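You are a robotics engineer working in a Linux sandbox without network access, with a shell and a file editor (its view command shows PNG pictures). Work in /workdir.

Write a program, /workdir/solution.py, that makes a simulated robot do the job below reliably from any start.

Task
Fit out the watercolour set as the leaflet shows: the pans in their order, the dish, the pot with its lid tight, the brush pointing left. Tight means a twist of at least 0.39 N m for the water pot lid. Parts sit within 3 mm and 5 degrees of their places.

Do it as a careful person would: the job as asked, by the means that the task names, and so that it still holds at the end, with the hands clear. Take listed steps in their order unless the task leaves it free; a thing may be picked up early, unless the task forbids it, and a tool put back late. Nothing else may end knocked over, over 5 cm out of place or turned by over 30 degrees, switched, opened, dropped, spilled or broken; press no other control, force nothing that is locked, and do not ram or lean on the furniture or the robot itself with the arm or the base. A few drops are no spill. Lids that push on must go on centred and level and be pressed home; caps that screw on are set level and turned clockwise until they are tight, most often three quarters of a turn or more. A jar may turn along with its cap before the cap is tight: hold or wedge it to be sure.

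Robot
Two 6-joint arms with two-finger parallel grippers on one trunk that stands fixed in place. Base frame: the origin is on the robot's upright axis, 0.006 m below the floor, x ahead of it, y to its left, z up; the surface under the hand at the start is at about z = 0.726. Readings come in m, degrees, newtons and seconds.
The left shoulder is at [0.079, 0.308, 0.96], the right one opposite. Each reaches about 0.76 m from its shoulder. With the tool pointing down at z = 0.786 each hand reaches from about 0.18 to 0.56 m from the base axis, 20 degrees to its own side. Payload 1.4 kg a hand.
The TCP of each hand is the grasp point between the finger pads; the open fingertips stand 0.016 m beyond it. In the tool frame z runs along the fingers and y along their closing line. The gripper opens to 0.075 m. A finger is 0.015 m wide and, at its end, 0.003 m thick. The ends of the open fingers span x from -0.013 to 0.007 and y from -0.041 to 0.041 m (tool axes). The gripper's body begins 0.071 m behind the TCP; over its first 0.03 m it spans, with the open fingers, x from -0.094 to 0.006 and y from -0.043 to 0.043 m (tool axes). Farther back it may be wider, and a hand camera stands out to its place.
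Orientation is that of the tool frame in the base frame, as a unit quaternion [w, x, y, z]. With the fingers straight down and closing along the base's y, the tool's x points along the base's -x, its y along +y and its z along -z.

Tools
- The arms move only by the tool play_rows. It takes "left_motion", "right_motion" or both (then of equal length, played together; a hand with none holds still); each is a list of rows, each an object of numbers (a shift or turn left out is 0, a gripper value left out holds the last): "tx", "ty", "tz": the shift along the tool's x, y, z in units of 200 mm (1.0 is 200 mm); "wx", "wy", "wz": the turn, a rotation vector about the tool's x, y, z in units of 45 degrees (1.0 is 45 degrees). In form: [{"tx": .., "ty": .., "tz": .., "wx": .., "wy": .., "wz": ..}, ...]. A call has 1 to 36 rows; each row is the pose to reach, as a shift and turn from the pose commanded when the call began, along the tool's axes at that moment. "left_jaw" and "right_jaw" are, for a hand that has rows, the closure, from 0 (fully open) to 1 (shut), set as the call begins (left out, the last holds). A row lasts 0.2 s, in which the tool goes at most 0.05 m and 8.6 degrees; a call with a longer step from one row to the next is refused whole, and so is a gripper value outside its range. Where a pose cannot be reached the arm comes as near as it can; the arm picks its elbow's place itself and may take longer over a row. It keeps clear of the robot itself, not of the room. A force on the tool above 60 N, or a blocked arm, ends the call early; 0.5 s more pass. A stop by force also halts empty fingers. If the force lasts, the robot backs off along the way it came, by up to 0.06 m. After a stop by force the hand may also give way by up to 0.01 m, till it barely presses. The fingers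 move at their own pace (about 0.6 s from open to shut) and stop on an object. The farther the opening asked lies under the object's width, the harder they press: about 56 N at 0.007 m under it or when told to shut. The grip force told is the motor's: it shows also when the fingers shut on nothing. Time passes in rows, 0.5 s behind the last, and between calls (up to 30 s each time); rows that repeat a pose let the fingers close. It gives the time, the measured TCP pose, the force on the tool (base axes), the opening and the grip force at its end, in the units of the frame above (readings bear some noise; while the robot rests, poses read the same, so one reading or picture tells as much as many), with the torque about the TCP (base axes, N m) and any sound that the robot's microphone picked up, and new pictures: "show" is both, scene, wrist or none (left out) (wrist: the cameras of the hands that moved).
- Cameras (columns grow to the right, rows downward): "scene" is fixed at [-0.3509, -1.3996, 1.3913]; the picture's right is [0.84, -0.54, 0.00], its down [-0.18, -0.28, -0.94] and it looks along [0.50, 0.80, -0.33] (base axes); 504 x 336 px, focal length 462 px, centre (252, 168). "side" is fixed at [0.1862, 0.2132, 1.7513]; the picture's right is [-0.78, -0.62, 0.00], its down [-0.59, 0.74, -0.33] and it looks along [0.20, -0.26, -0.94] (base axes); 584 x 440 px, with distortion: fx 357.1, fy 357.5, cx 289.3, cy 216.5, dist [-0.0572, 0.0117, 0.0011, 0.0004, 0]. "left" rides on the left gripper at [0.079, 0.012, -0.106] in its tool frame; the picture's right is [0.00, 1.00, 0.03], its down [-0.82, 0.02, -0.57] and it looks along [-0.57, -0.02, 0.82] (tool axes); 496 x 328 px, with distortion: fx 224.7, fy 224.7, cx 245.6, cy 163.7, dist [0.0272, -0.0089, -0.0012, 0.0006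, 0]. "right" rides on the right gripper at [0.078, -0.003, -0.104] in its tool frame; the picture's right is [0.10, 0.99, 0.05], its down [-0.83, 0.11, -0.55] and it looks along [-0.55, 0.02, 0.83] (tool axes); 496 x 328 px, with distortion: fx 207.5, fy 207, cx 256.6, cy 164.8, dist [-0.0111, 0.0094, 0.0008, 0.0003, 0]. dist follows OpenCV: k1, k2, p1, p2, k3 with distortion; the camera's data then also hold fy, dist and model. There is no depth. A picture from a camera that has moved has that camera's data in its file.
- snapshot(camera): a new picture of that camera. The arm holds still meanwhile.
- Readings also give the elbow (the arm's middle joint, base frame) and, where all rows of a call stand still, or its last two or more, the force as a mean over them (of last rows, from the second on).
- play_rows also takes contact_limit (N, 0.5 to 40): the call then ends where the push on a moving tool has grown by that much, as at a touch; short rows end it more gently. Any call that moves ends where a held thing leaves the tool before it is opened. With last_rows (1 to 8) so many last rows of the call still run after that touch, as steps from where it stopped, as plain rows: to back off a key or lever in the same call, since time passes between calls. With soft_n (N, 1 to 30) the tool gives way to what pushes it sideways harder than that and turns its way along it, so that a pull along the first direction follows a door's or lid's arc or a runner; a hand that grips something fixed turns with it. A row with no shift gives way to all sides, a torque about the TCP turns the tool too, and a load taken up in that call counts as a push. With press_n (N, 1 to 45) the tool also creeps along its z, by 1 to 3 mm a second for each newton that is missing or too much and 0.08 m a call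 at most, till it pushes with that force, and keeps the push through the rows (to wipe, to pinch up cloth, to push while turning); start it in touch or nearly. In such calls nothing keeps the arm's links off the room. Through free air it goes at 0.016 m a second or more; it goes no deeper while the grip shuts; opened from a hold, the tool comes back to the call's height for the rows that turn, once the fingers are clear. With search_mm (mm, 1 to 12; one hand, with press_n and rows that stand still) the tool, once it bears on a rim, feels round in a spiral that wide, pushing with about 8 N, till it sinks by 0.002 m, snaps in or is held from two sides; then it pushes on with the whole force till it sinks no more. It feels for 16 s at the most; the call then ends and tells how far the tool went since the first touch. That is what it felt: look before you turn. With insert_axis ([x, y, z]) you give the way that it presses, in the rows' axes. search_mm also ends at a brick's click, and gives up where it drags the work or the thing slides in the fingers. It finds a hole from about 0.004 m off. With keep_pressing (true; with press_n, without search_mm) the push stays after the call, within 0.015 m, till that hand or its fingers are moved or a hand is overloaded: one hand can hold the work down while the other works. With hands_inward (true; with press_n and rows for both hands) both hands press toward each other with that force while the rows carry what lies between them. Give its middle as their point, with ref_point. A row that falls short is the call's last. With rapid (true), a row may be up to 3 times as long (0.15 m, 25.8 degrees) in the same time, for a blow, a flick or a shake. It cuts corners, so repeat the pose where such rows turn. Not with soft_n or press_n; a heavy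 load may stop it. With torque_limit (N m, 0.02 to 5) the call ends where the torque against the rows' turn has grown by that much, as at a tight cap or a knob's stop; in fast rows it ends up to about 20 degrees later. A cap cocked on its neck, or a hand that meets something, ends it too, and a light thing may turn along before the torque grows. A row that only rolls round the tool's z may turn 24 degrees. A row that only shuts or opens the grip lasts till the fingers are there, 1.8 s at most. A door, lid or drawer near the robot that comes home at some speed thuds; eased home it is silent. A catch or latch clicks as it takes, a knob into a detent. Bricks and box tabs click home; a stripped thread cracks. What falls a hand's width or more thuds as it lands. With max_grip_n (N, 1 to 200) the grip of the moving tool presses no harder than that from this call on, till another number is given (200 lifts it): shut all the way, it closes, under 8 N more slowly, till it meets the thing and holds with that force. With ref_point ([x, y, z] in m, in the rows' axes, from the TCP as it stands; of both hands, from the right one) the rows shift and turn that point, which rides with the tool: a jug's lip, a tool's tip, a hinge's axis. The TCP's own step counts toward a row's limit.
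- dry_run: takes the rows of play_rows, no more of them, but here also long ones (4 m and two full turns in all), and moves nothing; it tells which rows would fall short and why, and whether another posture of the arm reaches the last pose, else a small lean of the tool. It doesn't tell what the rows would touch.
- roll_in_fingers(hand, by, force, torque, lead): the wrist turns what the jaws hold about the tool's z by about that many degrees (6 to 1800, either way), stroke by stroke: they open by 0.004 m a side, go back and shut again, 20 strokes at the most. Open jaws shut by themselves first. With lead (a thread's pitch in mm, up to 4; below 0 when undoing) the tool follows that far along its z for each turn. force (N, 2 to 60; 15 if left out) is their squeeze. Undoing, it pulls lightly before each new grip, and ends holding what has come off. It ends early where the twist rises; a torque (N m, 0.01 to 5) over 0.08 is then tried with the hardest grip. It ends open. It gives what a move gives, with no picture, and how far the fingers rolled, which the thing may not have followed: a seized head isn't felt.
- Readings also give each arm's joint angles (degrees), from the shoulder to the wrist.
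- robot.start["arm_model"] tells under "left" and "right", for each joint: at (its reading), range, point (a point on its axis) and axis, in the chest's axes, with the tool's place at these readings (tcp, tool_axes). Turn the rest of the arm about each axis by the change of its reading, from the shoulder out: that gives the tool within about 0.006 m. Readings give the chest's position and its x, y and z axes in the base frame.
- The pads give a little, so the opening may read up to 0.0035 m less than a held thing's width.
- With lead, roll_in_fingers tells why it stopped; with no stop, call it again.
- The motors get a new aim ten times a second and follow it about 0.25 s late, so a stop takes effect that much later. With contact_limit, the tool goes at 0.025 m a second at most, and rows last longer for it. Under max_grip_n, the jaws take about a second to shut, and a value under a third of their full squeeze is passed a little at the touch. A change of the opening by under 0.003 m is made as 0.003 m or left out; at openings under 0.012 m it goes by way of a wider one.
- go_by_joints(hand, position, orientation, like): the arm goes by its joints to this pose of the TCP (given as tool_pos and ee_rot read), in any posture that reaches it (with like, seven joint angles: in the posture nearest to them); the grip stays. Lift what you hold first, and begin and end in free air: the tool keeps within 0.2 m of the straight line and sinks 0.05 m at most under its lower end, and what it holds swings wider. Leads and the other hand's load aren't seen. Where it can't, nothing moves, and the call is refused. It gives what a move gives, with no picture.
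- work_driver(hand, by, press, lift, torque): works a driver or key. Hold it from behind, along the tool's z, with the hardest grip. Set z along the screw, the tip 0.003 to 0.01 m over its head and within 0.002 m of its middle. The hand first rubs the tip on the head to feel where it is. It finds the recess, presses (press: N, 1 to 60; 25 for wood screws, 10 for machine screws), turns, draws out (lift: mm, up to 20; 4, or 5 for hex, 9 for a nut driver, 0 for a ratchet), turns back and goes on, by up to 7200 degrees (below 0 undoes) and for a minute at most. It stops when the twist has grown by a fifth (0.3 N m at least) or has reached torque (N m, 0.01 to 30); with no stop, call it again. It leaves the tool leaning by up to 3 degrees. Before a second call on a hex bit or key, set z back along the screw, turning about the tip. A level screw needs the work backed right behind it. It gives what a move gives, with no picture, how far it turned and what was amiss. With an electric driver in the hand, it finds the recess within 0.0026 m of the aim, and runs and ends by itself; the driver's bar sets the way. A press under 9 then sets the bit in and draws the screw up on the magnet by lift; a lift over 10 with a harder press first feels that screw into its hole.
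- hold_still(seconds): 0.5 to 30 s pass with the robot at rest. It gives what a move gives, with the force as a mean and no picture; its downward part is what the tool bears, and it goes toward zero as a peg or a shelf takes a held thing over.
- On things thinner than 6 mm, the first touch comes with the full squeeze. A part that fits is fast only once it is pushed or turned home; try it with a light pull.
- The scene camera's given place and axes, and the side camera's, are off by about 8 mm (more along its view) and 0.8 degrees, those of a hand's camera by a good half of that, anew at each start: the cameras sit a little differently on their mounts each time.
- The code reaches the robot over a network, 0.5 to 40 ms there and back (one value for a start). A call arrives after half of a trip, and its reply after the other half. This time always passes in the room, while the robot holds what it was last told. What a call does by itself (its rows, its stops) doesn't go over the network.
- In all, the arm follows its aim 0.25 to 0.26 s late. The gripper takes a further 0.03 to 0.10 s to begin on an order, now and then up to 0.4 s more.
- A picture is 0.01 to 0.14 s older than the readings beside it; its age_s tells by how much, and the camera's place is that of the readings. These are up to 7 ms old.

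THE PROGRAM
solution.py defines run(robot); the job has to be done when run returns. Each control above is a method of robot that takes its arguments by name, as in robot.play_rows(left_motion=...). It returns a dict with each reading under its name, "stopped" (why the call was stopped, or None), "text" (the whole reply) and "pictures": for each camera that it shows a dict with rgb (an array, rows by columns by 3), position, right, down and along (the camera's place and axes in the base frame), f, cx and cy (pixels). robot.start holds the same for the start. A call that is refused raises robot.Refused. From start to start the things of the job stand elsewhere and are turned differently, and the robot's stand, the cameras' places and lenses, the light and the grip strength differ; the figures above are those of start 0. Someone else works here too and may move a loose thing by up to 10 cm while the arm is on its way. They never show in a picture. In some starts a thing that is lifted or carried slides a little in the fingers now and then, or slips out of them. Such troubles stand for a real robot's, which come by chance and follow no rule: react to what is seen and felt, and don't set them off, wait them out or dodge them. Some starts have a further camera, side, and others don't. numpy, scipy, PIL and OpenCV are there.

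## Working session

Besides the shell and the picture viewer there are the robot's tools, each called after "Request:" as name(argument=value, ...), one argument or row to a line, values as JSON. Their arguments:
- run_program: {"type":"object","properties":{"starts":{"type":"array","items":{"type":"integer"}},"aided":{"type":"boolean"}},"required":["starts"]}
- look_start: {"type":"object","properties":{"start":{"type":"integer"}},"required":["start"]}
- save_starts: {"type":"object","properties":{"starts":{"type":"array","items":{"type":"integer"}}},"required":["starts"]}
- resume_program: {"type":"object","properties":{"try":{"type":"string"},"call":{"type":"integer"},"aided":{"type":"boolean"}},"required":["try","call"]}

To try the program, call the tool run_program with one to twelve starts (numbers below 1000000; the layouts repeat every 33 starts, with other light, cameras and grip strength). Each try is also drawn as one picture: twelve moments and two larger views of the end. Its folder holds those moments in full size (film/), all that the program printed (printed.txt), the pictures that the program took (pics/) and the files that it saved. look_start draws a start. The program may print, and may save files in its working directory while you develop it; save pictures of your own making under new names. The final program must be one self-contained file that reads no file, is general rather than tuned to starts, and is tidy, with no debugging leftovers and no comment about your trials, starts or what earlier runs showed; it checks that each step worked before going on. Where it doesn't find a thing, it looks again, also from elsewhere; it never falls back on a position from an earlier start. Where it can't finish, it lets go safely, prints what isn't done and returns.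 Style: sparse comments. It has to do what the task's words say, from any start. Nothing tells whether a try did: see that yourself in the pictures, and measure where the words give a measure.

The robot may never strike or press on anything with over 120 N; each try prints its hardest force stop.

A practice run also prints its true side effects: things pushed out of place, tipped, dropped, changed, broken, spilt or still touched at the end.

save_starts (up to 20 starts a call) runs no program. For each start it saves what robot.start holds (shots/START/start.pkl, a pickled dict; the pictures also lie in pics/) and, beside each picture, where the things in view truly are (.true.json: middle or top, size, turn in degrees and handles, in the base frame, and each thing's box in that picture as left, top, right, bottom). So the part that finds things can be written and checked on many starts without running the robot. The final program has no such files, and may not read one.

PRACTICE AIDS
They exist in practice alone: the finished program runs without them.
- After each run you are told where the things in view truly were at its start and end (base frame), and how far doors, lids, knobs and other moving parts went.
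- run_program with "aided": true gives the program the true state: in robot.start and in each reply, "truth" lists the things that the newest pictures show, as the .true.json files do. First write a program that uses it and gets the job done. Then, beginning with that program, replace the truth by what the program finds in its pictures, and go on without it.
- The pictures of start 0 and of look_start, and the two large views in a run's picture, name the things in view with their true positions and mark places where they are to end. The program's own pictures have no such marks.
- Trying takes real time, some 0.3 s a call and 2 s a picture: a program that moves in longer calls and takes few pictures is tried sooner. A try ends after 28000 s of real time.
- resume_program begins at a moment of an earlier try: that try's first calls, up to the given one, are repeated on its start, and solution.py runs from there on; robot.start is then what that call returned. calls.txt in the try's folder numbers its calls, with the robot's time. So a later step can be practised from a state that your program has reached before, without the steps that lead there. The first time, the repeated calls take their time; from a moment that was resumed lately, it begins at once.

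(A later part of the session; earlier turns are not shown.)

```bash
cd /workdir/dev && cat src/60_hand.py src/65_parts.py
```

```text
# ---------------------------------------------------------------- hands

OPEN = 0.075
ROW_UNITS = np.repeat([0.2, 45 * DEG], 3)
# How far an arm's errors may go: trunk turn, joint zeros, sag, tool turn, base shift, stretch of the workspace.
ERROR_SPREAD = np.r_[np.r_[[1.8] * 3, 1.8, 1.2, 1.2, 3, 1.6, 1.6, 0.3, 0.5, 2, 1.5, [0.2] * 3] * DEG,
                     [4 * MM] * 3, [0.4 * MM] * 9]


class Trouble(Exception):
    """A step didn't work out."""


class Hand:
    """One arm. Poses are true poses: the readings corrected by the errors learnt from the pictures."""

    def __init__(self, robot, name):
        self.robot, self.name, self.reply = robot, name, robot.start
        chest = pose(np.array(robot.start["chest axes"], float).T, robot.start["chest position"])
        self.chain = Chain(robot.start["arm_model"][name], chest)
        self.side = np.sign(self.chain.base[1])
        self.errors = np.zeros(len(ERROR_SPREAD))
        self.command = self.reading
        self.mount = self.told_mount = inv(self.reading) @ View(robot.start["pictures"][name]).T
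        self.carried, self.white = {}, 230.0
        self.home = self.polar(30, 0.25, 0.97, 0)

    @property
    def reading(self):
        return pose(from_quaternion(self.reply[self.name + "_ee_rot"]), self.reply[self.name + "_tool_pos"])

    @property
    def gap(self):
        return self.reply[self.name + "_finger_gap"]

    @property
    def T(self):
        return self.true(self.reading)

    @property
    def slack(self):
        """How much farther the command may sink before the hand presses more than lightly on what is under it."""
        return 0.0105 * norm(self.reading[:2, 3] - self.chain.base[:2]) + self.command[2, 3] - self.reading[2, 3]

    def error_basis(self, read):
        q = self.chain.solve(read)[0]
        _, joints, axes = self.chain.walk(q)
        about = lambda axes, points: np.hstack([np.cross(axes, read[:3, 3] - points), axes]).T
        J = about(axes, joints)
        lever = np.sum(np.cross(EZ, apply(read, [-0.02, 0, -0.1]) - joints) * axes, 1) / 0.1
        place = (read[:3, 3] - [0.4, 0.15 * self.side, 0.8]) / 0.1
        return np.hstack([about(np.eye(3), self.chain.base * EZ), J, (J * lever)[:, 1:5],
                          about(read[:3, :3].T, read[:3, 3]), np.eye(6, 3), np.kron(np.eye(6, 3), place)])

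    def true(self, read):
        return nudge(read, self.error_basis(read) @ self.errors)

    def read(self, T):
        read = T
        for _ in range(3):
            read = nudge(T, -self.error_basis(read) @ self.errors)
        return read

    def room(self, T):
        rough = self.chain.solve(T)[1]
        return rough if rough < -0.5 else self.chain.solve(self.read(T))[1]

    def bearing(self, p):
        return np.arctan2(p[1] - self.chain.base[1], p[0] - self.chain.base[0])

    def facing(self, p, pitch=0.0, roll=0.0):
        """The tool at p, pointing down, leaning outward by pitch and rolled about its own axis."""
        return pose(rot(EZ * self.bearing(p)) @ rot(-EY * pitch) @ rot(EZ * roll) @ DOWN, p)

    def polar(self, bearing, radius, z, pitch):
        """A pose by its bearing (degrees, outward of straight ahead) and distance from the arm's base."""
        x, y, _ = self.chain.base + radius * rot(EZ * bearing * DEG * self.side)[:, 0]
        return self.facing((x, y, z), pitch * DEG)

    def aimed(self, target, distance, roll=0, pitch=0):
        """A pose from which the camera sees the target clear of the fingers, or None."""
        back = shift(-self.mount[:3, 3] - distance * unit([-0.3, 0, 0.95]))
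        tries = (self.facing(target, (pitch + more) * DEG, roll * DEG) @ back for more in range(0, 50, 5))
        return next((T for T in tries if self.room(T) > 5 * DEG and T[2, 3] > target[2] + 0.06), None)

    def raised(self, T, by):
        """T lifted, and drawn in as far as the reach demands."""
        inward = -rot(EZ * self.bearing(T[:3, 3]))[:, 0]
        read = self.read(shift(EZ * by) @ T)
        reached = (back for back in np.arange(0, 0.3, 2 * MM) if self.chain.solve(shift(inward * back) @ read)[1] > DEG)
        return shift(EZ * by + inward * next(reached, 0)) @ T

    def play(self, reads, opening=None, **options):
        """Command these readings, one a row."""
        if opening is not None:
            options[self.name + "_jaw"] = float(np.clip(1 - opening / OPEN, 0, 1))
        for first in range(0, len(reads), 36):
            steps = [np.round(gap_between(np.eye(4), inv(self.command) @ read) / ROW_UNITS, 3)
                     for read in reads[first:first + 36]]
            rows = [dict(zip(("tx", "ty", "tz", "wx", "wy", "wz"), step.tolist())) for step in steps]
            self.reply = self.robot.play_rows(**{self.name + "_motion": rows}, **options)
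            self.command = self.command @ nudge(np.eye(4), steps[-1] * ROW_UNITS)
            astray = norm(gap_between(self.command, self.reading)[:3]) > 0.02
            why = self.reply["stopped"] or astray and "it fell short"
            if why or "out of reach" in self.reply["text"]:
                self.settle()
            if why:
                raise Trouble("%s hand: %s" % (self.name, why))

    def settle(self):
        """After a move that was cut short, make the commanded pose a known one again."""
        self.command, like = self.reading, np.zeros(7)
        like[self.chain.used] = self.chain.solve(self.command)[0] / DEG
        with contextlib.suppress(self.robot.Refused):
            self.reply = self.robot.go_by_joints(hand=self.name, position=self.command[:3, 3].tolist(),
                                                 orientation=to_quaternion(self.command).tolist(), like=like.tolist())

    def between(self, A, B, pace):
        d = gap_between(A, B)
        n = int(max(1, np.ceil(norm(d[:3]) / pace), np.ceil(norm(d[3:]) / (7.5 * DEG))))
        return [nudge(A, d * (i + 1) / n) for i in range(n)]

    def arc(self, start, goal):
        """Rows from one reading to another by way of the joints, with the height changing evenly."""
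        q0, q1 = self.chain.solve(start)[0], self.chain.solve(goal)[0]
        path = []
        for t in np.linspace(0, 1, 81)[1:-1]:
            A = self.chain.walk(q0 + (q1 - q0) * t)[0]
            level = shift(0, 0, start[2, 3] + (goal[2, 3] - start[2, 3]) * t - A[2, 3]) @ A
            path.append(level if self.chain.solve(level)[1] > 0 else A)
        path.append(goal)
        rows = [start]
        for here, ahead in zip(path, path[1:] + [None]):
            d = None if ahead is None else gap_between(rows[-1], ahead)
            if d is None or norm(d[:3]) > 0.03 or norm(d[3:]) > 7.5 * DEG:
                rows += self.between(rows[-1], here, 0.035)
        return rows

    def step(self, d, pace=0.006, **options):
        """Shift and turn the command by d, as far as the arm reaches."""
        d = np.r_[d, np.zeros(6 - len(d))]
        for share in (1, 0.6, 0.3, 0):
            goal = self.read(nudge(self.true(self.command), d * share))
            if self.chain.solve(goal)[1] > min(-0.5 * DEG, self.chain.solve(self.command)[1]):
                break
        self.play(self.between(self.command, goal, pace) + [goal], **options)

    def move(self, T, pace=0.012, **options):
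        """Go straight to a pose nearby, keeping the command's lead over the arm."""
        self.step(gap_between(self.T, T), pace, **options)

    def set_jaw(self, opening, rows=3, **options):
        self.play([self.command] * rows, opening, **options)

    def look(self):
        """A picture taken at rest."""
        for _ in range(3):
            view = View(self.robot.snapshot(camera=self.name)["pictures"][self.name])
            if norm(gap_between(view.T, self.reading @ self.told_mount)[:3]) < 0.4 * MM:
                break
            self.play([self.command] * 2)
        view.hand, view.reading, view.gap = self, self.reading, self.gap
        view.eye, view.grazing, view.found = None, [], {}
        return self.locate(view)

    @functools.lru_cache(64)
    def body(self, gap):
        """Points on fingers, gripper, wrist and camera, in the tool's frame."""
        points = []
        for z in (16, 13, 9, 4, -2, -9, -17, -26, -35, -44, -53, -64):
            thick = np.interp(-z, -FINGER_OUTER[:, 2], FINGER_OUTER[:, 1])
            back = np.interp(-z, -FINGER_INNER[1:, 2], FINGER_INNER[1:, 0])
            across = [side * (gap / 2 / MM + t) for side in (-1, 1) for t in (0, thick)]
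            points += itertools.product(np.linspace(back, 6.5, 4), across, [z])
        points += itertools.product(np.linspace(-94, 8, 5), np.linspace(-48, 48, 5), (-66, -100))
        points += itertools.product((-80, -8), (-38, 38), (-140, -195))
        camera = apply(self.told_mount, np.array(list(itertools.product((-20, -7, 7, 20), (-9, 9), (-18, 0)))) * MM)
        return np.vstack([np.array(points) * MM, camera])

    def locate(self, view):
        view.tool = self.true(view.reading)
        view.T = view.tool @ self.mount
        view.free[:] = 1
        blank_gripper(view, view.tool, view.gap + 6 * MM * bool(self.carried))
        return view

    def learn_mount(self, views):
        """Find how the camera sits from the fingers' outline, which stays sharp in the mean of the views."""
        view = View(dict(self.robot.start["pictures"][self.name], rgb=np.mean([v.rgb for v in views], 0)))
        view.T = self.mount
        model = finger_shape(np.mean([v.gap for v in views]))
        moves = np.array(list(itertools.product(np.arange(-12, 13) * MM, repeat=3)))
        T = shift(moves[sweep(view, model, np.eye(4), moves).argmax()])
        fit = fit_pose(view, lambda eye: model, T, np.r_[[4 * MM] * 3, [0.3 * DEG] * 3])
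        if fit.support > 0.7:
            self.mount = inv(fit.T) @ self.mount
        self.white = np.median([v.white for v in views])


def learn_errors(hands, views, holder, board, k):
    """Fit both arms' errors, the poses of holder and board and the set's scale to what the views saw of them."""
    views = [view for view in views if view.eye is not None or view.grazing]
    bases = [view.hand.error_basis(view.reading) * ERROR_SPREAD for view in views]
    units = np.r_[[MM] * 3, [DEG] * 3]
    level = 0.1 * DEG if slope(holder) < 1.3 * DEG and any(view.grazing for view in views) else 2 * DEG

    def unpack(x):
        return (nudge(holder, x[:6] * units), nudge(board, np.r_[x[6:9], 0, 0, x[9]] * units), MM * (1 + x[10] / 100),
                dict(zip(hands, x[11:].reshape(len(hands), -1))))

    def misfit(x):
        H, B, scale, errors = unpack(x)
        one_trunk = (errors[hands[0]] - errors[hands[1]])[:3] * 6
        out = [x[11:], one_trunk, [x[10] / 3], x[6:10] / 50, H[:2, 2] / level]
        for view, basis in zip(views, bases):
            tool = nudge(view.reading, basis @ errors[view.hand])
            if view.eye is not None:
                d = gap_between(tool, H @ pose(view.eye, view.eye[:3, 3] * scale) @ inv(view.hand.mount))
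                d /= units * np.repeat([0.9, 0.2], 3) * max(1, norm(view.eye[:3, 3]) / 250) ** 2
                out.append(d / (1 + d @ d / 25) ** 0.4)
            if view.grazing:
                rays, points, tangents = map(np.array, zip(*view.grazing))
                C = inv(B) @ tool @ view.hand.mount
                sight = points * scale - C[:3, 3]
                d = np.sum(unit(np.cross(rays @ C[:3, :3].T, tangents)) * unit(sight), 1) / 0.005
                out.append(d / (1 + d * d / 6) ** 0.4)
        return np.concatenate(out)

    x = np.concatenate([np.zeros(10), [(k / MM - 1) * 100]] + [hand.errors / ERROR_SPREAD for hand in hands])
    holder, board, k, errors = unpack(least_squares(misfit, x, max_nfev=15, ftol=1e-3).x)
    for hand in hands:
        hand.errors = errors[hand] * ERROR_SPREAD
    return holder, board, k
# ---------------------------------------------------------------- parts

TIP = np.array([0.5, 0, 10.15]) * MM  # the middle of the fingertip, which reaches TIP_R beyond it
TIP_R = 5.85 * MM


def grip_pose(depth, pitch, yaw=0.0, along=0.0):
    """The tool in a part's frame, its tips reaching this deep and leaning about the closing line."""
    corner = TIP_R * (np.cos(pitch) + abs(np.sin(pitch)) + 1) / 2
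    return shift(along, 0, corner - depth) @ turn(EZ * yaw) @ turn(-EY * pitch) @ pose(DOWN) @ shift(-TIP)


class Grip:
    def __init__(self, T, width, cost, spare=7 * MM, neat=True):
        self.T, self.width, self.cost, self.opening, self.neat = T, width, cost, width + 2 * spare, neat


class Part:
    """A round part. Its frame lies in the middle of its top; sizes are in mm at scale 1.

    rim is where its foot meets the mouth of its seat, in the holder's frame; from there it sinks by depth."""
    period, tries, lean, leeway = 0.0, 6, 0.0, 2.0
    play = np.array([12, 12, 0.03])  # how freely a fit may turn it about its axes

    def __init__(self, name):
        self.name, self.T, self.home = name, None, None

    @property
    def top(self):
        return self.height

    def shape(self, eye, k):
        return self.outline(eye, k)

    def mistakes(self, T, k):
        return [T]

    def turns(self):
        """The turns that leave the part looking the same."""
        return [turn(EZ * a * DEG) for a in range(0, 360, 15)]

    def clamped(self, T):
        """Its pose in the tool's frame, once the jaws have centred and squared it."""
        return pose(swing(T[:3, 2], T[:3, 2] * [1, 0, 1]) @ T[:3, :3], T[:3, 3] * [1, 0, 1])

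    def grips(self, k):
        return [Grip(grip_pose(self.bite * MM, pitch * DEG), 2 * self.half[1] * k, ((pitch - 8) / 30) ** 2)
                for pitch in (-10, 0, 10, 20, 28, 35, 42, 48)]

    def box(self, T, k):
        return T @ shift(0, 0, -self.height / 2 * k), np.r_[self.half, self.height / 2] * k, not self.period

    def points(self, k):
        T, half, is_round = self.box(np.eye(4), k)
        rim = ring((0, 0, 0), half[0], ANY, 12) if is_round else rectangle((0, 0, 0), *half[:2], ANY, 7 * MM, 0, -3 * MM)
        return apply(T, np.vstack([rim[:, :3] + side * half[2] * EZ for side in (-1, 1)]))

    def sunk(self, k):
        """How deep in its seat the part is let go, with the fingertips clear of the holder."""
        return min(self.depth * k, self.height * k - (self.bite + 2) * MM)

    def seat(self, k, above=None):
        """The part's pose in the holder's frame: seated, or with its foot this high above the rim."""
        return shift(np.add(self.rim, (0, 0, self.height)) * k + EZ * (-self.depth * k if above is None else above))


class Pan(Part):
    half, height, depth, bite = (PAN_X, PAN_Y), PAN_Z, 6.0, 6.3
    period, tries, lean, play = np.pi, 24, 1.0, np.array([12, 12, 8])
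    check = staticmethod(looks_like_pan)

    def __init__(self, paint):
        super().__init__(paint + " pan")
        ink = np.array(PAINTS[paint]) - 0.8
        self.paint, self.ink, self.rim = paint, 1.2 * ink / np.abs(ink).sum(), None

    def outline(self, eye, k):
        return paint_shape(eye, k, self.ink)

    def shape(self, eye, k):
        return pan_shape(eye, k, self.ink)

    def turns(self):
        return [np.eye(4), turn(EZ * np.pi)]

    def clamped(self, T):
        across = T[:3, np.abs(T[1, :2]).argmax()]
        return pose(swing(across, across * EY) @ T[:3, :3], T[:3, 3] * [1, 0, 1])

    def grips(self, k):
        """By the ends or by the sides; a far pan also nearer to one edge, or askew so that the jaws square it."""
        grips = []
        for yaw, half, near, cost in ((0, PAN_Y, 5, 0), (90, PAN_X, 12, 0.5)):
            ways = [(pitch, 0, 0) for pitch in (-20, -10, 0, 10, 20, 28, 35, 42)]
            ways += itertools.product((30, 34, 38, 41, 44, 47, 50), [near], (0, -18, 18))
            for pitch, along, askew in ways:
                T = turn(EZ * yaw * DEG) @ grip_pose(self.bite * MM, pitch * DEG, askew * DEG, -along * MM)
                grips.append(Grip(T, 2 * half * k, ((pitch - 8) / 30) ** 2 + cost + 0.6 * bool(along) + 2 * bool(askew),
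                                  (5 + 6 * bool(askew)) * MM, not along))
        return grips


class Dish(Part):
    half, height, depth, bite, rim = (DISH_R, DISH_R), DISH_Z, 5.5, 9.0, (*DISH_SEAT, 0)
    outline, check, lean = staticmethod(dish_shape), staticmethod(looks_like_dish), 0.7


class Pot(Part):
    half, height, depth, bite, rim = (POT_R, POT_R), POT_Z, 14.0, 25.0, (*POT_SEAT, 0)
    outline, check = staticmethod(pot_shape), staticmethod(looks_like_pot)


class Lid(Part):
    half, height, depth, bite, rim = (LID_R, LID_R), LID_Z, 8.7, 9.0, (*POT_SEAT, POT_Z - Pot.depth)
    outline, check = staticmethod(lid_shape), staticmethod(looks_like_lid)

    def shape(self, eye, k):
        return lid_shape(eye, k, ANY)

    def sunk(self, k):
        return self.depth * k


class Brush(Part):
    """Its frame lies in its middle."""
    half, height, top, depth, bite, rim = (96.4, BRUSH_R), BRUSH_R, 15.0, 9.0, 7.0, (np.mean(CRADLE_XS), CRADLE_Y, CRADLE_Z)
    period, leeway, play = 2 * np.pi, 0.7, np.array([0.03, 6, 8])
    outline, check = staticmethod(brush_shape), staticmethod(looks_like_brush)

    def sunk(self, k):
        return self.depth * k - MM

    def mistakes(self, T, k):
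        return [T, T @ shift(60 * k, 0, 0) @ turn(EZ * np.pi)]

    def turns(self):
        return [turn(EX * a * DEG) for a in range(-48, 49, 8)]

    def clamped(self, T):
        return pose(swing(T[:3, 0], T[:3, 0] * [1, 0, 1]) @ T[:3, :3], T[:3, 3] * [1, 0, 1])

    def grips(self, k):
        """The camera looks down on the ferrule or on the end of the handle."""
        return [Grip(shift(x, 0, 0) @ grip_pose(self.bite * MM, pitch * DEG, yaw), 2 * BRUSH_R * k, ((pitch - 8) / 30) ** 2)
                for yaw, x in ((0, 0), (np.pi, 25 * k)) for pitch in (-20, -10, 0, 10, 20, 30, 38)]

    def box(self, T, k):
        return T, np.r_[self.half, BRUSH_R] * k, False


def distances(points, box):
    """How far the points lie from a box or an upright cylinder; below 0 inside it."""
    T, half, is_round = box
    P = np.abs(apply(inv(T), points))
    if is_round:
        P[..., 0], P[..., 1] = norm(P[..., :2]), 0
    P -= half
    return norm(np.maximum(P, 0)) + np.minimum(P.max(-1), 0)


def clearance(points, boxes, margin=0.0):
    return min((np.min(distances(points, box) - margin) for box in boxes), default=np.inf)
```

```bash
cd /workdir/dev && cat src/85_handle.py src/90_job.py
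```

```text
# ---------------------------------------------------------------- taking and putting

GENTLE = 1.0 * MM  # a row's length where a touch is to be expected


def within(d, across, height, degrees):
    return norm(d[:2]) < across * MM and abs(d[2]) < height * MM and norm(d[3:]) < degrees * DEG


def across_sight(view, A, B):
    """How far two poses lie apart across the line of sight, where a picture is exact, and along it."""
    sight, d = unit(A[:3, 3] - view.T[:3, 3]), B[:3, 3] - A[:3, 3]
    return norm(np.cross(d, sight)), abs(d @ sight)


class Handler(Planner):
    def set_holder(self, T):
        self.holder = T
        for part in self.parts:
            if part.home is not None:
                part.T = T @ part.home

    def follow_holder(self, view, search=8 * MM):
        free = view.free.copy()
        for part in self.parts:
            if part.T is not None and part.home is None and self.on_holder(part.T[:3, 3]) > -0.02:
                blank(view, apply(part.T, part.points(self.k)))
        fit = max((self.fit_holder(view, reach) for reach in (0, search)), key=lambda fit: fit.closeness)
        view.free = free
        note('holder', fit.support, fit.count, gap_between(self.holder, fit.T) / U)
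        if fit.support < 0.55 or fit.count < 30:
            raise Trouble("the holder isn't where it was")
        self.set_holder(fit.T)

    def follow(self, view, part, search, steady=False):
        """Bring the part's pose up to date. It keeps its tilt, a steady one its place too, unless plainly changed."""
        def shape(eye):
            model = part.shape(eye, self.k)
            P = apply(part.T, model[:, :3])
            return model[(self.on_holder(P) < 0) | (apply(inv(self.holder), P)[:, 2] > 2.5 * MM)]

        turns = np.array([0, -6, 6]) * DEG if part.period and search > 5 * MM else (0,)
        fit = fit_pose(view, shape, part.T, spread(6, part.play * EZ + 0.03), search, turns)
        loose = fit_pose(view, shape, fit.T, spread(6, part.play), reaches=(5, 4, 3, 2, 1.5))
        note(part.name, fit.support, fit.count, gap_between(part.T, fit.T) / U, 'loose', loose.closeness - fit.closeness, slope(inv(fit.T) @ loose.T) / DEG)
        if slope(inv(fit.T) @ loose.T) > 3 * DEG and loose.closeness > fit.closeness + 0.1:
            fit = loose
        if fit.support < 0.55 or fit.count < 20:
            raise Trouble("the %s isn't where it was" % part.name)
        if not steady or fit is loose or across_sight(view, part.T, fit.T)[0] > 0.7 * MM:
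            part.T = fit.T

    def watch(self, hand, part, search=5 * MM, steady=False):
        view = hand.look()
        if part in hand.carried:
            part.T = view.tool @ hand.carried[part]
        self.follow(view, part, search, steady)
        if part in hand.carried:
            hand.carried[part] = inv(view.tool) @ part.T
        return view

    def take(self, part):
        """Pick the part up. Returns the hand, and the spot to stand the part on if it can't go straight home."""
        for _ in range(3):
            hand, grip, tool, spot = self.plan(part)
            planned, hold = part.T, inv(part.T) @ tool
            self.park(self.other(hand))
            self.travel(hand, hand.raised(tool, 0.05 + part.bite * MM), OPEN)
            self.watch(hand, part, 18 * MM)
            if within(gap_between(planned, part.T), 8, 8, 5):
                break
        self.close_on(hand, part, hold, grip)
        hand.move(hand.raised(hand.T, 0.022), 4 * MM)
        self.watch(hand, part, 8 * MM)
        return hand, spot

    def close_on(self, hand, part, hold, grip):
        for above, across, height, pace in ((part.bite + 10, 2, 4, 12 * MM), (0, 2.5, 1, 2.5 * MM)):
            for _ in range(6):
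                d = gap_between(hand.T, hand.raised(part.T @ hold, above * MM))
                note('reach', above, d / U)
                if within(d, across, height, 2):
                    break
                hand.step(d, pace, opening=grip.opening)
                self.watch(hand, part)
            if not within(d, 6, 5, 6):
                raise Trouble("the %s is out of reach" % part.name)
        hand.set_jaw(0, 5, max_grip_n=40)
        note('gap', hand.gap * 1000, grip.width * 1000)
        if abs(hand.gap - grip.width + 1.5 * MM) > 3.5 * MM:
            raise Trouble("the fingers missed the %s" % part.name)
        hand.carried[part], part.home = part.clamped(inv(hand.T) @ part.T), None

    def let_go(self, hand, part):
        part.T = hand.T @ hand.carried[part]
        hand.carried.clear()
        hand.set_jaw(hand.gap + 7 * MM, 4)
        hand.step(EZ * (part.bite + 6) * MM, 4 * MM)
        hand.move(hand.raised(hand.T, 0.02), opening=OPEN)

    def as_held(self, hand, part):
        return Grip(inv(hand.carried[part]), hand.gap, 0, 3 * MM)

    def stand(self, hand, part, spot=None):
        """Stand the part on the spot, or on another if the hand can't reach that one as it holds the part."""
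        held = self.as_held(hand, part)
        if spot is None or self.easiest(hand, part, held, spot)[0] > 5:
            holds, costs = self.ways_home(part)
            found = (self.stopover(part, [(hand, held)] + after)[1] for after in ([holds[costs.argmin()]], []))
            spot = next((T for T in found if T is not None), None)
            if spot is None:
                raise Trouble("there is no room to put the %s down" % part.name)
        tool = self.easiest(hand, part, held, spot)[1]
        spot = tool @ hand.carried[part]
        self.travel(hand, hand.raised(tool, 0.012))
        with contextlib.suppress(Trouble):
            self.watch(hand, part, 8 * MM)
        hand.move(spot @ inv(hand.carried[part]), GENTLE)
        self.let_go(hand, part)
        part.T = levelled(part.T)

    def insert(self, hand, part):
        """Lower the part into its seat, one corner first if it leans, and stand it upright there."""
        k = self.k
        cost, tool = self.easiest(hand, part, self.as_held(hand, part), self.target(part), 1)
        if cost == np.inf:
            raise Trouble("the %s can't be seated as it is held" % part.name)
        S, foot = inv(self.target(part)) @ tool @ hand.carried[part], shift(0, 0, -part.height * k)

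        def goal(above, aside=(0, 0), lean=0):
            tipped = pose(rot(np.array([-3.2 * corner[1], 5 * corner[0], 0]) * lean * DEG), np.r_[aside, 0] * MM)
            return self.holder @ part.seat(k, above * MM) @ foot @ tipped @ inv(foot) @ S

        def off(T):
            return gap_between(part.T @ inv(S) @ foot, T @ inv(S) @ foot)

        def height():
            return -off(goal(0))[:3] @ self.holder[:3, 2]

        def steer(T, pace=GENTLE):
            d = gap_between(hand.T, T @ inv(hand.carried[part]))
            if pace == GENTLE:
                if not within(off(T), 9, 20, 14):
                    raise Trouble("the %s has strayed from its seat" % part.name)
                d[2] = max(d[2], -hand.slack - max(height(), 0))
            hand.step(d, pace)
            self.follow_holder(self.watch(hand, part, steady=pace == GENTLE))
            note('AT', gap_between(part.seat(k, 0) @ foot, inv(self.holder) @ part.T @ inv(S) @ foot) / U, 'slack', hand.slack * 1000, 'F', hand.reply[hand.name + '_contact_force'])

        boxes, efforts = self.boxes(*hand.carried), {}
        for corner in itertools.product((-part.lean, part.lean), repeat=2):
            efforts[corner] = self.effort(hand, goal(0, lean=1) @ inv(hand.carried[part]), hand.gap, boxes, 1)
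        corner = np.array(min(efforts, key=efforts.get))
        note('corner', corner, cost)
        self.travel(hand, hand.raised(goal(0, -1.3 * corner, 1) @ inv(hand.carried[part]), 0.024))
        self.follow_holder(self.watch(hand, part, 8 * MM), 16 * MM)
        for _ in range(7):
            steer(goal(5, -1.3 * corner, 1), 4 * MM)
            if within(off(goal(5, -1.3 * corner, 1)), 1, 2, 1.2):
                break
        steer(goal(-1, -1.3 * corner, 1))
        for i in range(9):
            if height() < -2.2 * MM:
                break
            steer(goal(-3.5, (0.5 + 0.15 * i) * corner + 0.2 * i * rot(EZ * 2.4 * i)[:2, 0], 1))
        else:
            raise Trouble("the %s doesn't go in" % part.name)
        for _ in range(7):
            steer(goal(-part.sunk(k) / MM))
            if within(off(goal(-part.sunk(k) / MM)), part.leeway, 1.5, 2):
                break

    def check_seat(self, view, part):
        """Note where the part lies at its seat, and whether that is home."""
        part.home = None
        self.follow_holder(view)
        self.follow(view, part, 8 * MM)
        seat = self.holder @ part.seat(self.k)
        across, along = across_sight(view, seat, part.T)
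        turned = min(norm(rotvec(inv(seat @ S) @ part.T) * (part.play > 1)) for S in part.turns())
        note('HOME', part.name, across * 1000, along * 1000, turned / DEG, gap_between(part.seat(self.k), inv(self.holder) @ part.T)[:3] * 1000)
        if across < 1.5 * MM and along < 3.5 * MM and turned < 4 * DEG:
            part.home = inv(self.holder) @ part.T

    def put(self, hand, part):
        self.insert(hand, part)
        self.let_go(hand, part)
        part.T = self.holder @ part.seat(self.k)
        self.check_seat(hand.look(), part)
# ---------------------------------------------------------------- the job

class Job(Handler):
    def find_holder_again(self):
        for distance, roll in ((0.26, 0), (0.33, -40), (0.33, 40), (0.22, 0)):
            hand = self.nearest_hand(self.holder[:3, 3])
            for view in self.tour(hand, [hand.aimed(self.holder[:3, 3], distance, roll)]):
                if (fit := self.spot_holder(view)) is not None:
                    return self.set_holder(fit.T)
        raise Trouble("the holder wasn't found again")

    def inspect(self, part):
        seat = self.holder @ part.seat(self.k)
        hand = self.nearest_hand(seat[:3, 3])
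        for view in self.tour(hand, [hand.aimed(seat[:3, 3], 0.19, 0, 15)]):
            part.T = seat
            self.check_seat(view, part)

    def back_off(self, hand):
        """Lift the hand out of the work, with what it still holds."""
        hand.play([hand.command] * 7)
        for part, hold in hand.carried.items():
            part.T = hand.T @ hold
        if hand.gap < 6 * MM:
            hand.carried.clear()
        if not hand.carried:
            hand.set_jaw(hand.gap + 7 * MM)
        if hand.T[2, 3] < self.table + 0.11:
            hand.move(hand.raised(hand.T, 0.035), 4 * MM)

    def recover(self, part):
        """After a mishap: get clear, and see anew where the holder and the part are."""
        for hand in self.hands:
            self.back_off(hand)
        at_seat = part.T is not None and norm(gap_between(part.T, self.target(part))[:2]) < 0.015
        self.find_holder_again()
        for hand in self.hands:
            if part in hand.carried:
                return self.stand(hand, part)
        if at_seat:
            with contextlib.suppress(Trouble):
                return self.inspect(part)
        self.search([part])

    def fit(self, part):
        upset = part.T is None
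        for _ in range(9):
            try:
                if upset:
                    self.recover(part)
                upset = False
                if part.home is not None:
                    return
                hand, spot = self.take(part)
                if spot is None:
                    self.put(hand, part)
                else:
                    self.stand(hand, part, spot)
            except Trouble as trouble:
                note('TROUBLE', trouble)
                upset = True

    def survey(self):
        views = self.calibrate()
        self.read_leaflet(views)
        with contextlib.suppress(Trouble):
            self.search(self.parts, views)
```

```bash
cd /workdir/dev && cat src/70_bench.py src/80_plan.py
```

```text
# ---------------------------------------------------------------- what lies where

# Outlooks: bearing, distance from the arm's base, height, pitch.
HIGH = ((20, 0.34, 0.96, 0), (-15, 0.32, 0.98, 0), (-45, 0.36, 0.96, 0), (-50, 0.24, 0.98, 0), (-25, 0.17, 0.93, -12),
        (15, 0.17, 0.93, -12))
LOW = ((-22, 0.21, 0.87, -8), (-22, 0.32, 0.87, 0), (-22, 0.43, 0.88, 0), (-12, 0.47, 0.9, 10), (14, 0.47, 0.9, 10),
       (20, 0.41, 0.9, 0), (20, 0.32, 0.88, 0), (20, 0.21, 0.87, -8))
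WIDE = ((-38, 0.33, 0.87, 0), (-36, 0.46, 0.88, 10), (-22, 0.55, 0.88, 22), (0, 0.55, 0.88, 22), (16, 0.55, 0.88, 22),
        (32, 0.44, 0.88, 5), (40, 0.3, 0.87, 0), (0, 0.4, 0.86, 0), (0, 0.28, 0.86, -5))


class Bench:
    def __init__(self, robot):
        self.hands = [Hand(robot, name) for name in ("left", "right")]
        self.pans = [Pan(paint) for paint in PAINTS]
        self.dish, self.pot, self.lid, self.brush = Dish("dish"), Pot("pot"), Lid("lid"), Brush("brush")
        self.parts = self.pans + [self.dish, self.pot, self.lid, self.brush]
        self.holder, self.board, self.k = None, None, MM

    @property
    def table(self):
        return self.board[2, 3] - BOARD_Z * self.k

    @property
    def sheet(self):
        """The plane in which the leaflet leans, behind the board."""
        return self.board @ shift(BOARD_X * self.k + 0.025, 0, 0) @ pose(rot(EY * 20 * DEG) @ np.array([-EY, EZ, -EX]).T)

    def inside(self, slab, half, p):
        """How far inside the outline of the board or the holder a point lies."""
        return np.min(np.array(half) * self.k - np.abs(apply(inv(slab), p)[..., :2]), -1)

    def on_board(self, p):
        return self.inside(self.board, (BOARD_X, BOARD_Y), p)

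    def on_holder(self, p):
        return self.inside(self.holder, (HOLDER_X, HOLDER_Y), p)

    def ground(self, p):
        if self.on_holder(p) > 0:
            return self.holder[2, 3]
        return self.board[2, 3] if self.on_board(p) > 0 else self.table

    def boxes(self, *without):
        """All that a hand must keep clear of."""
        k = self.k
        slab = lambda T, *half: (T @ shift(0, 0, -half[2] * k), np.array(half) * k, False)
        fixed = [slab(shift(0, 0, self.table), 2000, 2000, 100), slab(self.board, BOARD_X, BOARD_Y, 20),
                 slab(self.holder, HOLDER_X, HOLDER_Y, 20), slab(self.sheet @ shift(0.07, 0.1, 0.01), 260, 190, 50),
                 slab(self.board @ shift(0.07, -BOARD_Y * k - 0.14, 0.08), 100, 80, 50),
                 (shift(0, 0, self.hands[0].chain.base[2] - 0.16), np.array([0.168, 0.47, 0.1]), False)]
        fixed += [(shift(hand.chain.base), np.array([0.078, 0.078, 0.13]), True) for hand in self.hands]
        fixed += [slab(self.holder @ shift(np.array([x, CRADLE_Y, CRADLE_Z]) * k), 5, 10, 7) for x in CRADLE_XS]
        return fixed + [part.box(part.T, k) for part in self.parts if part.T is not None and part not in without]

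    def travel(self, hand, goal, opening=None):
        """Up, across and down, no higher than what lies between demands."""
        start, ends = hand.command, (hand.true(hand.command), goal)
        if self.board is None:
            heights, boxes = [max(T[2, 3] for T in ends)], []
        else:
            heights, boxes = min(T[2, 3] for T in ends) + np.arange(0, 0.2, 0.015), self.boxes(*hand.carried)
        points = np.vstack([hand.body(opening or hand.gap)] + [apply(T, part.points(self.k)) for part, T in hand.carried.items()])
        best = -np.inf, None
        for z in heights:
            arc = hand.arc(*[hand.read(hand.raised(T, max(z - T[2, 3], 0))) for T in ends])
            free = clearance(np.array([apply(hand.true(read), points) for read in arc]), boxes)
            if free > best[0] + 2 * MM:
                best = free, arc
            if free > 0.015:
                break
        arc, end = best[1], hand.read(goal)
        rows = hand.between(start, arc[0], 0.015) + arc + arc[-1:] + hand.between(arc[-1], end, 0.015) + [end] * 2
        hand.play(rows, opening)

    def park(self, hand):
        if norm(gap_between(hand.T, hand.home)[:3]) > 0.04:
            self.travel(hand, hand.home)

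    def other(self, hand):
        return self.hands[hand is self.hands[0]]

    def tour(self, hand, poses):
        self.park(self.other(hand))
        for T in poses:
            if T is not None:
                with contextlib.suppress(Trouble):
                    self.travel(hand, hand.raised(T, 0), None if hand.carried else OPEN)
                yield hand.look()

    def holder_edges(self, eye):
        """The edges of the holder and of the pans in it, without those that seated parts hide."""
        seated = [part for part in self.parts if part.home is not None]
        models = [holder_shape(eye, self.k)]
        for pan in (part for part in seated if part in self.pans):
            at = pan.seat(self.k)[:3, 3]
            models.append(pan.outline(eye - at, self.k)[::3] + np.r_[at, np.zeros(9), 30 + seated.index(pan)])
        model = np.vstack(models)
        sight = model[:, None, :3] + unit(eye - model[:, None, :3]) * np.arange(0, 0.08, 4 * MM)[:, None]
        shown = np.ones(len(model), bool)
        for i, part in enumerate(seated):
            shown &= (distances(sight, part.box(part.home, self.k)).min(1) > 1.8 * MM) | (model[:, 12] == 30 + i)
        return model[shown]

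    def fit_holder(self, view, search=8 * MM):
        return fit_pose(view, self.holder_edges, self.holder, spread(8, 2), search, reaches=(4, 3, 2, 1.5))

    def spot_holder(self, view):
        """The whole holder, near where it was or anywhere in the view; None if it isn't plainly there."""
        seats = [seat for seat, part in ((8, self.dish), (9, self.pot)) if part.home is None]
        if self.holder is None:
            return find_holder(view, 0.75, self.k, self.holder_edges, seats)
        fit = self.fit_holder(view, 12 * MM)
        return fit if whole_holder(fit, seats) else find_holder(view, self.holder[2, 3], self.k, self.holder_edges, seats)

    def calibrate(self):
        """Find holder and board, and learn from many views of them where the hands truly are."""
        def keep(view, fit):
            if fit is not None:
                eye = inv(fit.T) @ view.T
                view.eye, self.holder = pose(eye, eye[:3, 3] / self.k), fit.T

        def learn(board):
            self.holder, board, self.k = learn_errors(self.hands, views, self.holder, board, self.k)
            for view in views:
                view.hand.locate(view)
            return board

        views = []
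        for aside in (0, -14, 14):
            for hand in self.hands:
                seen = list(self.tour(hand, [hand.polar(bearing + aside, *rest) for bearing, *rest in HIGH]))
                hand.learn_mount(seen)
                for view in map(hand.locate, seen):
                    keep(view, self.spot_holder(view))
                views += seen
            if self.holder is not None:
                break
        else:
            raise Trouble("the holder wasn't found")
        learn(np.eye(4))
        for hand in self.hands[::-1]:
            aims = ((0.33, 0, 0), (0.27, -55, 0), (0.22, -30, 10), (0.2, 0, 0), (0.22, 40, 15), (0.26, 70, 0))
            for view in self.tour(hand, (hand.aimed(self.holder[:3, 3], *aim) for aim in aims)):
                keep(view, self.spot_holder(view))
                views.append(view)
                learn(np.eye(4))
            for view in self.tour(hand, [hand.polar(*outlook) for outlook in LOW]):
                fit = self.fit_holder(view)
                keep(view, fit if whole_holder(fit) else None)
                views.append(view)
        learn(np.eye(4))
        board = find_board(views, self.holder[2, 3] - HOLDER_Z * self.k, self.k)
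        if board is None:
            raise Trouble("the work board wasn't found")
        for _ in range(2):
            for view in views:
                view.grazing = board_rays(view, board, self.k)
            board = learn(board)
        self.board = board
        return views

    def read_leaflet(self, views):
        """Give each pan the pocket in which the leaflet shows its colour."""
        hand = self.hands[1]
        closer = (hand.aimed(apply(self.sheet, (x, 0.06, 0)), 0.27, 0, 30) for x in (0.2, 0.1, 0.28, 0, -0.1))
        readings = [paint_costs(tints) for view in views if (tints := read_panel(view, self.sheet)) is not None]
        for view in self.tour(hand, closer) if len(readings) < 2 else ():
            if (tints := read_panel(view, self.sheet)) is not None:
                readings.append(paint_costs(tints))
        if not readings:
            print("The leaflet couldn't be read: the pans go in the order of the colour wheel.")
        pockets = linear_sum_assignment(sum(readings))[1] if readings else range(8)
        note('leaflet', len(readings), pockets)
        for pan, pocket in zip(self.pans, pockets):
            pan.rim = pocket_middle(pocket)

    def groups(self, views, samples, anywhere):
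        """Sightings of parts like these, gathered by place: (weight, pose, tint), the best supported first."""
        seen = []
        levels = [self.table + 6 * MM] + [self.holder[2, 3] - 3 * MM] * anywhere
        for view, part in itertools.product(views, samples):
            if part not in view.found:
                view.found[part] = [fit for z in levels for fit in sightings(view, part, z, self.k)]
            for fit in view.found[part]:
                p = view.on_plane(view.project(fit.T[:3, 3]), self.ground(fit.T[:3, 3]) + part.top * self.k)
                behind = clearance(np.linspace(p, view.T[:3, 3], 20), self.boxes()[3:4]) < -0.01
                if (anywhere or self.on_holder(p) < 0) and not behind and abs(fit.T[2, 3] - p[2]) < 0.02:
                    weight = fit.support ** 4 * min(1.5, (0.3 / norm(p - view.T[:3, 3])) ** 2)
                    seen.append((weight, pose(rot(EZ * heading(fit.T)), p), tint_of(view, fit.T, self.k), view.hand))
        main = max(self.hands, key=lambda hand: sum(s[0] for s in seen if s[3] is hand))
        groups = []
        for s in sorted(seen, key=lambda s: -s[0]):
            group = next((g for g in groups if norm(g[0][1][:2, 3] - s[1][:2, 3]) < 0.024), None)
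            groups.append([s]) if group is None else group.append(s)
        out = []
        for group in groups:
            weights = np.array([s[0] for s in group])
            T = pose(group[0][1], np.average([s[1][:3, 3] for s in group], 0, weights ** 3))
            # Glare only ever adds white, so the deeper tints are the truer ones.
            tints = sorted([s[2] for s in group if s[3] is main] or [s[2] for s in group], key=min)
            out.append((weights.sum(), T, tints[len(tints) // 4]))
        return sorted(out, key=lambda g: -g[0])

    def assign(self, views, wanted):
        """Set the poses of the wanted parts, and of their kin, from the views. Returns those that weren't found."""
        sure = []
        for kin in [self.pans] + [[part] for part in self.parts[8:]]:
            if not set(kin) & set(wanted):
                continue
            painted = kin is self.pans
            anywhere = any(part.T is not None for part in kin if part in wanted)
            groups = self.groups(views, kin[:1] + kin[3:5], anywhere)[:20]
            cost = np.full((len(kin), len(groups) + len(kin)), 1.0)
            for (i, part), (j, (weight, T, tint)) in itertools.product(enumerate(kin), enumerate(groups)):
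                stayed = part.T is not None and norm(part.T[:2, 3] - T[:2, 3]) < 0.016
                cost[i, j] = (0.6 / (1 + weight) + painted * paint_costs([tint])[i, 0]
                              + (part not in wanted) * (0.08 - 0.3 * stayed) + (part.home is not None and not stayed))
            for i, j in zip(*linear_sum_assignment(cost)):
                if j < len(groups) and groups[j][0] > 0.9 and kin[i].home is None:
                    kin[i].T = groups[j][1]
                    sure.append(kin[i])
                note('assign', kin[i].name, cost[i, j], j < len(groups) and (groups[j][0], groups[j][1][:3, 3] * 1000, groups[j][2]))
        return [part for part in wanted if part not in sure]

    def nearest_hand(self, p):
        return min(self.hands, key=lambda hand: norm(p[:2] - hand.chain.base[:2]) - bool(hand.carried))

    def search(self, wanted, views=()):
        """Look for these parts: in the views at hand, around where they last were, then all over the table."""
        rounds = []
        for p in (np.r_[part.T[:2, 3], self.board[2, 3] + 0.02] for part in wanted if part.T is not None):
            hand = self.nearest_hand(p)
            rounds.append((hand, [hand.aimed(p, 0.24, roll) for roll in (-30, 0, 30)]))
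            rounds.append((hand, [hand.aimed(q, 0.2) for q in ring(p, 0.1, ANY, 6)[:, :3] if q[0] > 0.22]))
        hands = self.hands[::-1] if wanted[0] not in self.pans else self.hands
        rounds += [(hand, [hand.polar(*outlook) for outlook in tour]) for tour in (WIDE, LOW) for hand in hands]
        views = list(views)
        wanted = self.assign(views, wanted)
        for hand, poses in rounds:
            if wanted:
                views += self.tour(hand, poses)
                wanted = self.assign(views, wanted)
        if wanted:
            raise Trouble("not found: " + ", ".join(part.name for part in wanted))
# ---------------------------------------------------------------- choosing grips

HAND_OVER = 1.5  # what it costs to put a part down on the way and take it anew


class Planner(Bench):
    def effort(self, hand, tool, opening, boxes, care):
        """How awkward it is to work with the tool in this pose; infinite if it can't be done."""
        room = hand.room(tool)
        if room < -0.5 * DEG:
            return np.inf
        body = hand.body(opening)
        boxes = [box for box in boxes if norm(box[0][:3, 3] - tool[:3, 3]) < norm(box[1]) + 0.24]
        free = clearance(apply(tool, body), boxes, 0.05 * norm((body - TIP) * [1, 0, 1]))
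        if free < -5 * MM:
            return np.inf
        sight = np.arccos(unit(tool[:3, :3] @ (hand.mount[:3, 3] - TIP))[2])
        return (max(1 - room / (14 * DEG), 0) ** 2 + 0.4 * max(1 - free / (1.5 * MM), 0) ** 2
                + (care * max(sight - 50 * DEG, 0) / (20 * DEG)) ** 2 + 6 * (room < 2 * DEG or free < -1.5 * MM))

    def easiest(self, hand, part, grip, T, care=0.5):
        """The least effort, and the tool pose for it, with which the hand holds the part at T."""
        boxes = self.boxes(part, *hand.carried)
        opening = grip.opening if care < 1 else grip.width + 4 * MM
        tools = [T @ S @ grip.T for S in part.turns()]
        return min(((self.effort(hand, tool, opening, boxes, care), tool) for tool in tools), key=lambda e: e[0])

    def target(self, part):
        """Where the part is let go over its seat."""
        return self.holder @ part.seat(self.k, -part.sunk(self.k))

    def free_spots(self, part):
        """Poses in which the part stands level and clear of all else, each with its cost."""
        boxes = self.boxes(part)[2:]
        radius = norm(part.half) * self.k if part.period else part.half[0] * self.k
        for x, y in itertools.product(np.arange(-0.275, 0.1, 0.03), np.arange(-0.27, 0.34, 0.03)):
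            p = apply(self.board, (x, y, 0))
            p[2] = self.ground(p) + part.height * self.k
            free = clearance(p - EZ * (part.height - 10) * self.k, boxes) - radius
            if abs(self.on_board(p)) > radius + 0.012 and free > 0.018:
                yield shift(p), 0.3 * max(1 - free / 0.05, 0)

    def stopover(self, part, holds):
        """The cheapest spot to stand the part on that suits all these pairs of hand and grip."""
        def handy(spot):
            return spot[1] + sum(20 * (norm(spot[0][:2, 3] - hand.chain.base[:2]) - 0.36
                                       - 0.2 * np.sin(slope(grip.T))) ** 2 for hand, grip in holds)

        best = np.inf, None
        for n, (spot, cost) in enumerate(sorted(self.free_spots(part), key=handy)):
            if n >= 8 and best[1] is not None:
                break
            for yaw in np.arange(0, part.period or 0.1, 22.5 * DEG):
                total, T = cost, spot @ turn(EZ * yaw)
                for hand, grip in holds:
                    total += self.easiest(hand, part, grip, T)[0] if total < best[0] else 0
                best = min(best, (total, T), key=lambda b: b[0])
        return best

    def ways_home(self, part):
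        """All pairs of hand and grip, and what it costs to seat the part with each."""
        holds = [(hand, grip) for hand in self.hands for grip in part.grips(self.k)]
        return holds, np.array([self.easiest(hand, part, grip, self.target(part), 1)[0] + grip.cost / 2
                                if grip.neat else np.inf for hand, grip in holds])

    def plan(self, part):
        """Hand, grip and tool pose for taking the part, and a spot to stand it on if it can't go straight home."""
        holds, put = self.ways_home(part)
        takes = [self.easiest(hand, part, grip, part.T) for hand, grip in holds]
        take = np.array([cost for cost, _ in takes]) + [grip.cost / 2 for _, grip in holds]
        i = np.argmin(take + put)
        best = take[i] + put[i], i, None
        for i, j in itertools.product(np.argsort(take)[:3], np.argsort(put)[:3]):
            if take[i] + put[j] + HAND_OVER < best[0] - (0.6 if best[2] is not None else 0):
                cost, spot = self.stopover(part, [holds[i], holds[j]])
                best = min(best, (take[i] + put[j] + HAND_OVER + cost / 2, i, spot), key=lambda b: b[0])
        cost, i, spot = best
        if cost == np.inf:
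            raise Trouble("no way to bring the %s to its place" % part.name)
        note('plan', part.name, cost, take[i], put[i], put.min(), holds[i][0].name, 'pitch', 180 - slope(holds[i][1].T) / DEG, 'width', holds[i][1].width * 1000, spot is not None and spot[:3, 3] * 1000)
        return *holds[i], takes[i][1], spot
```

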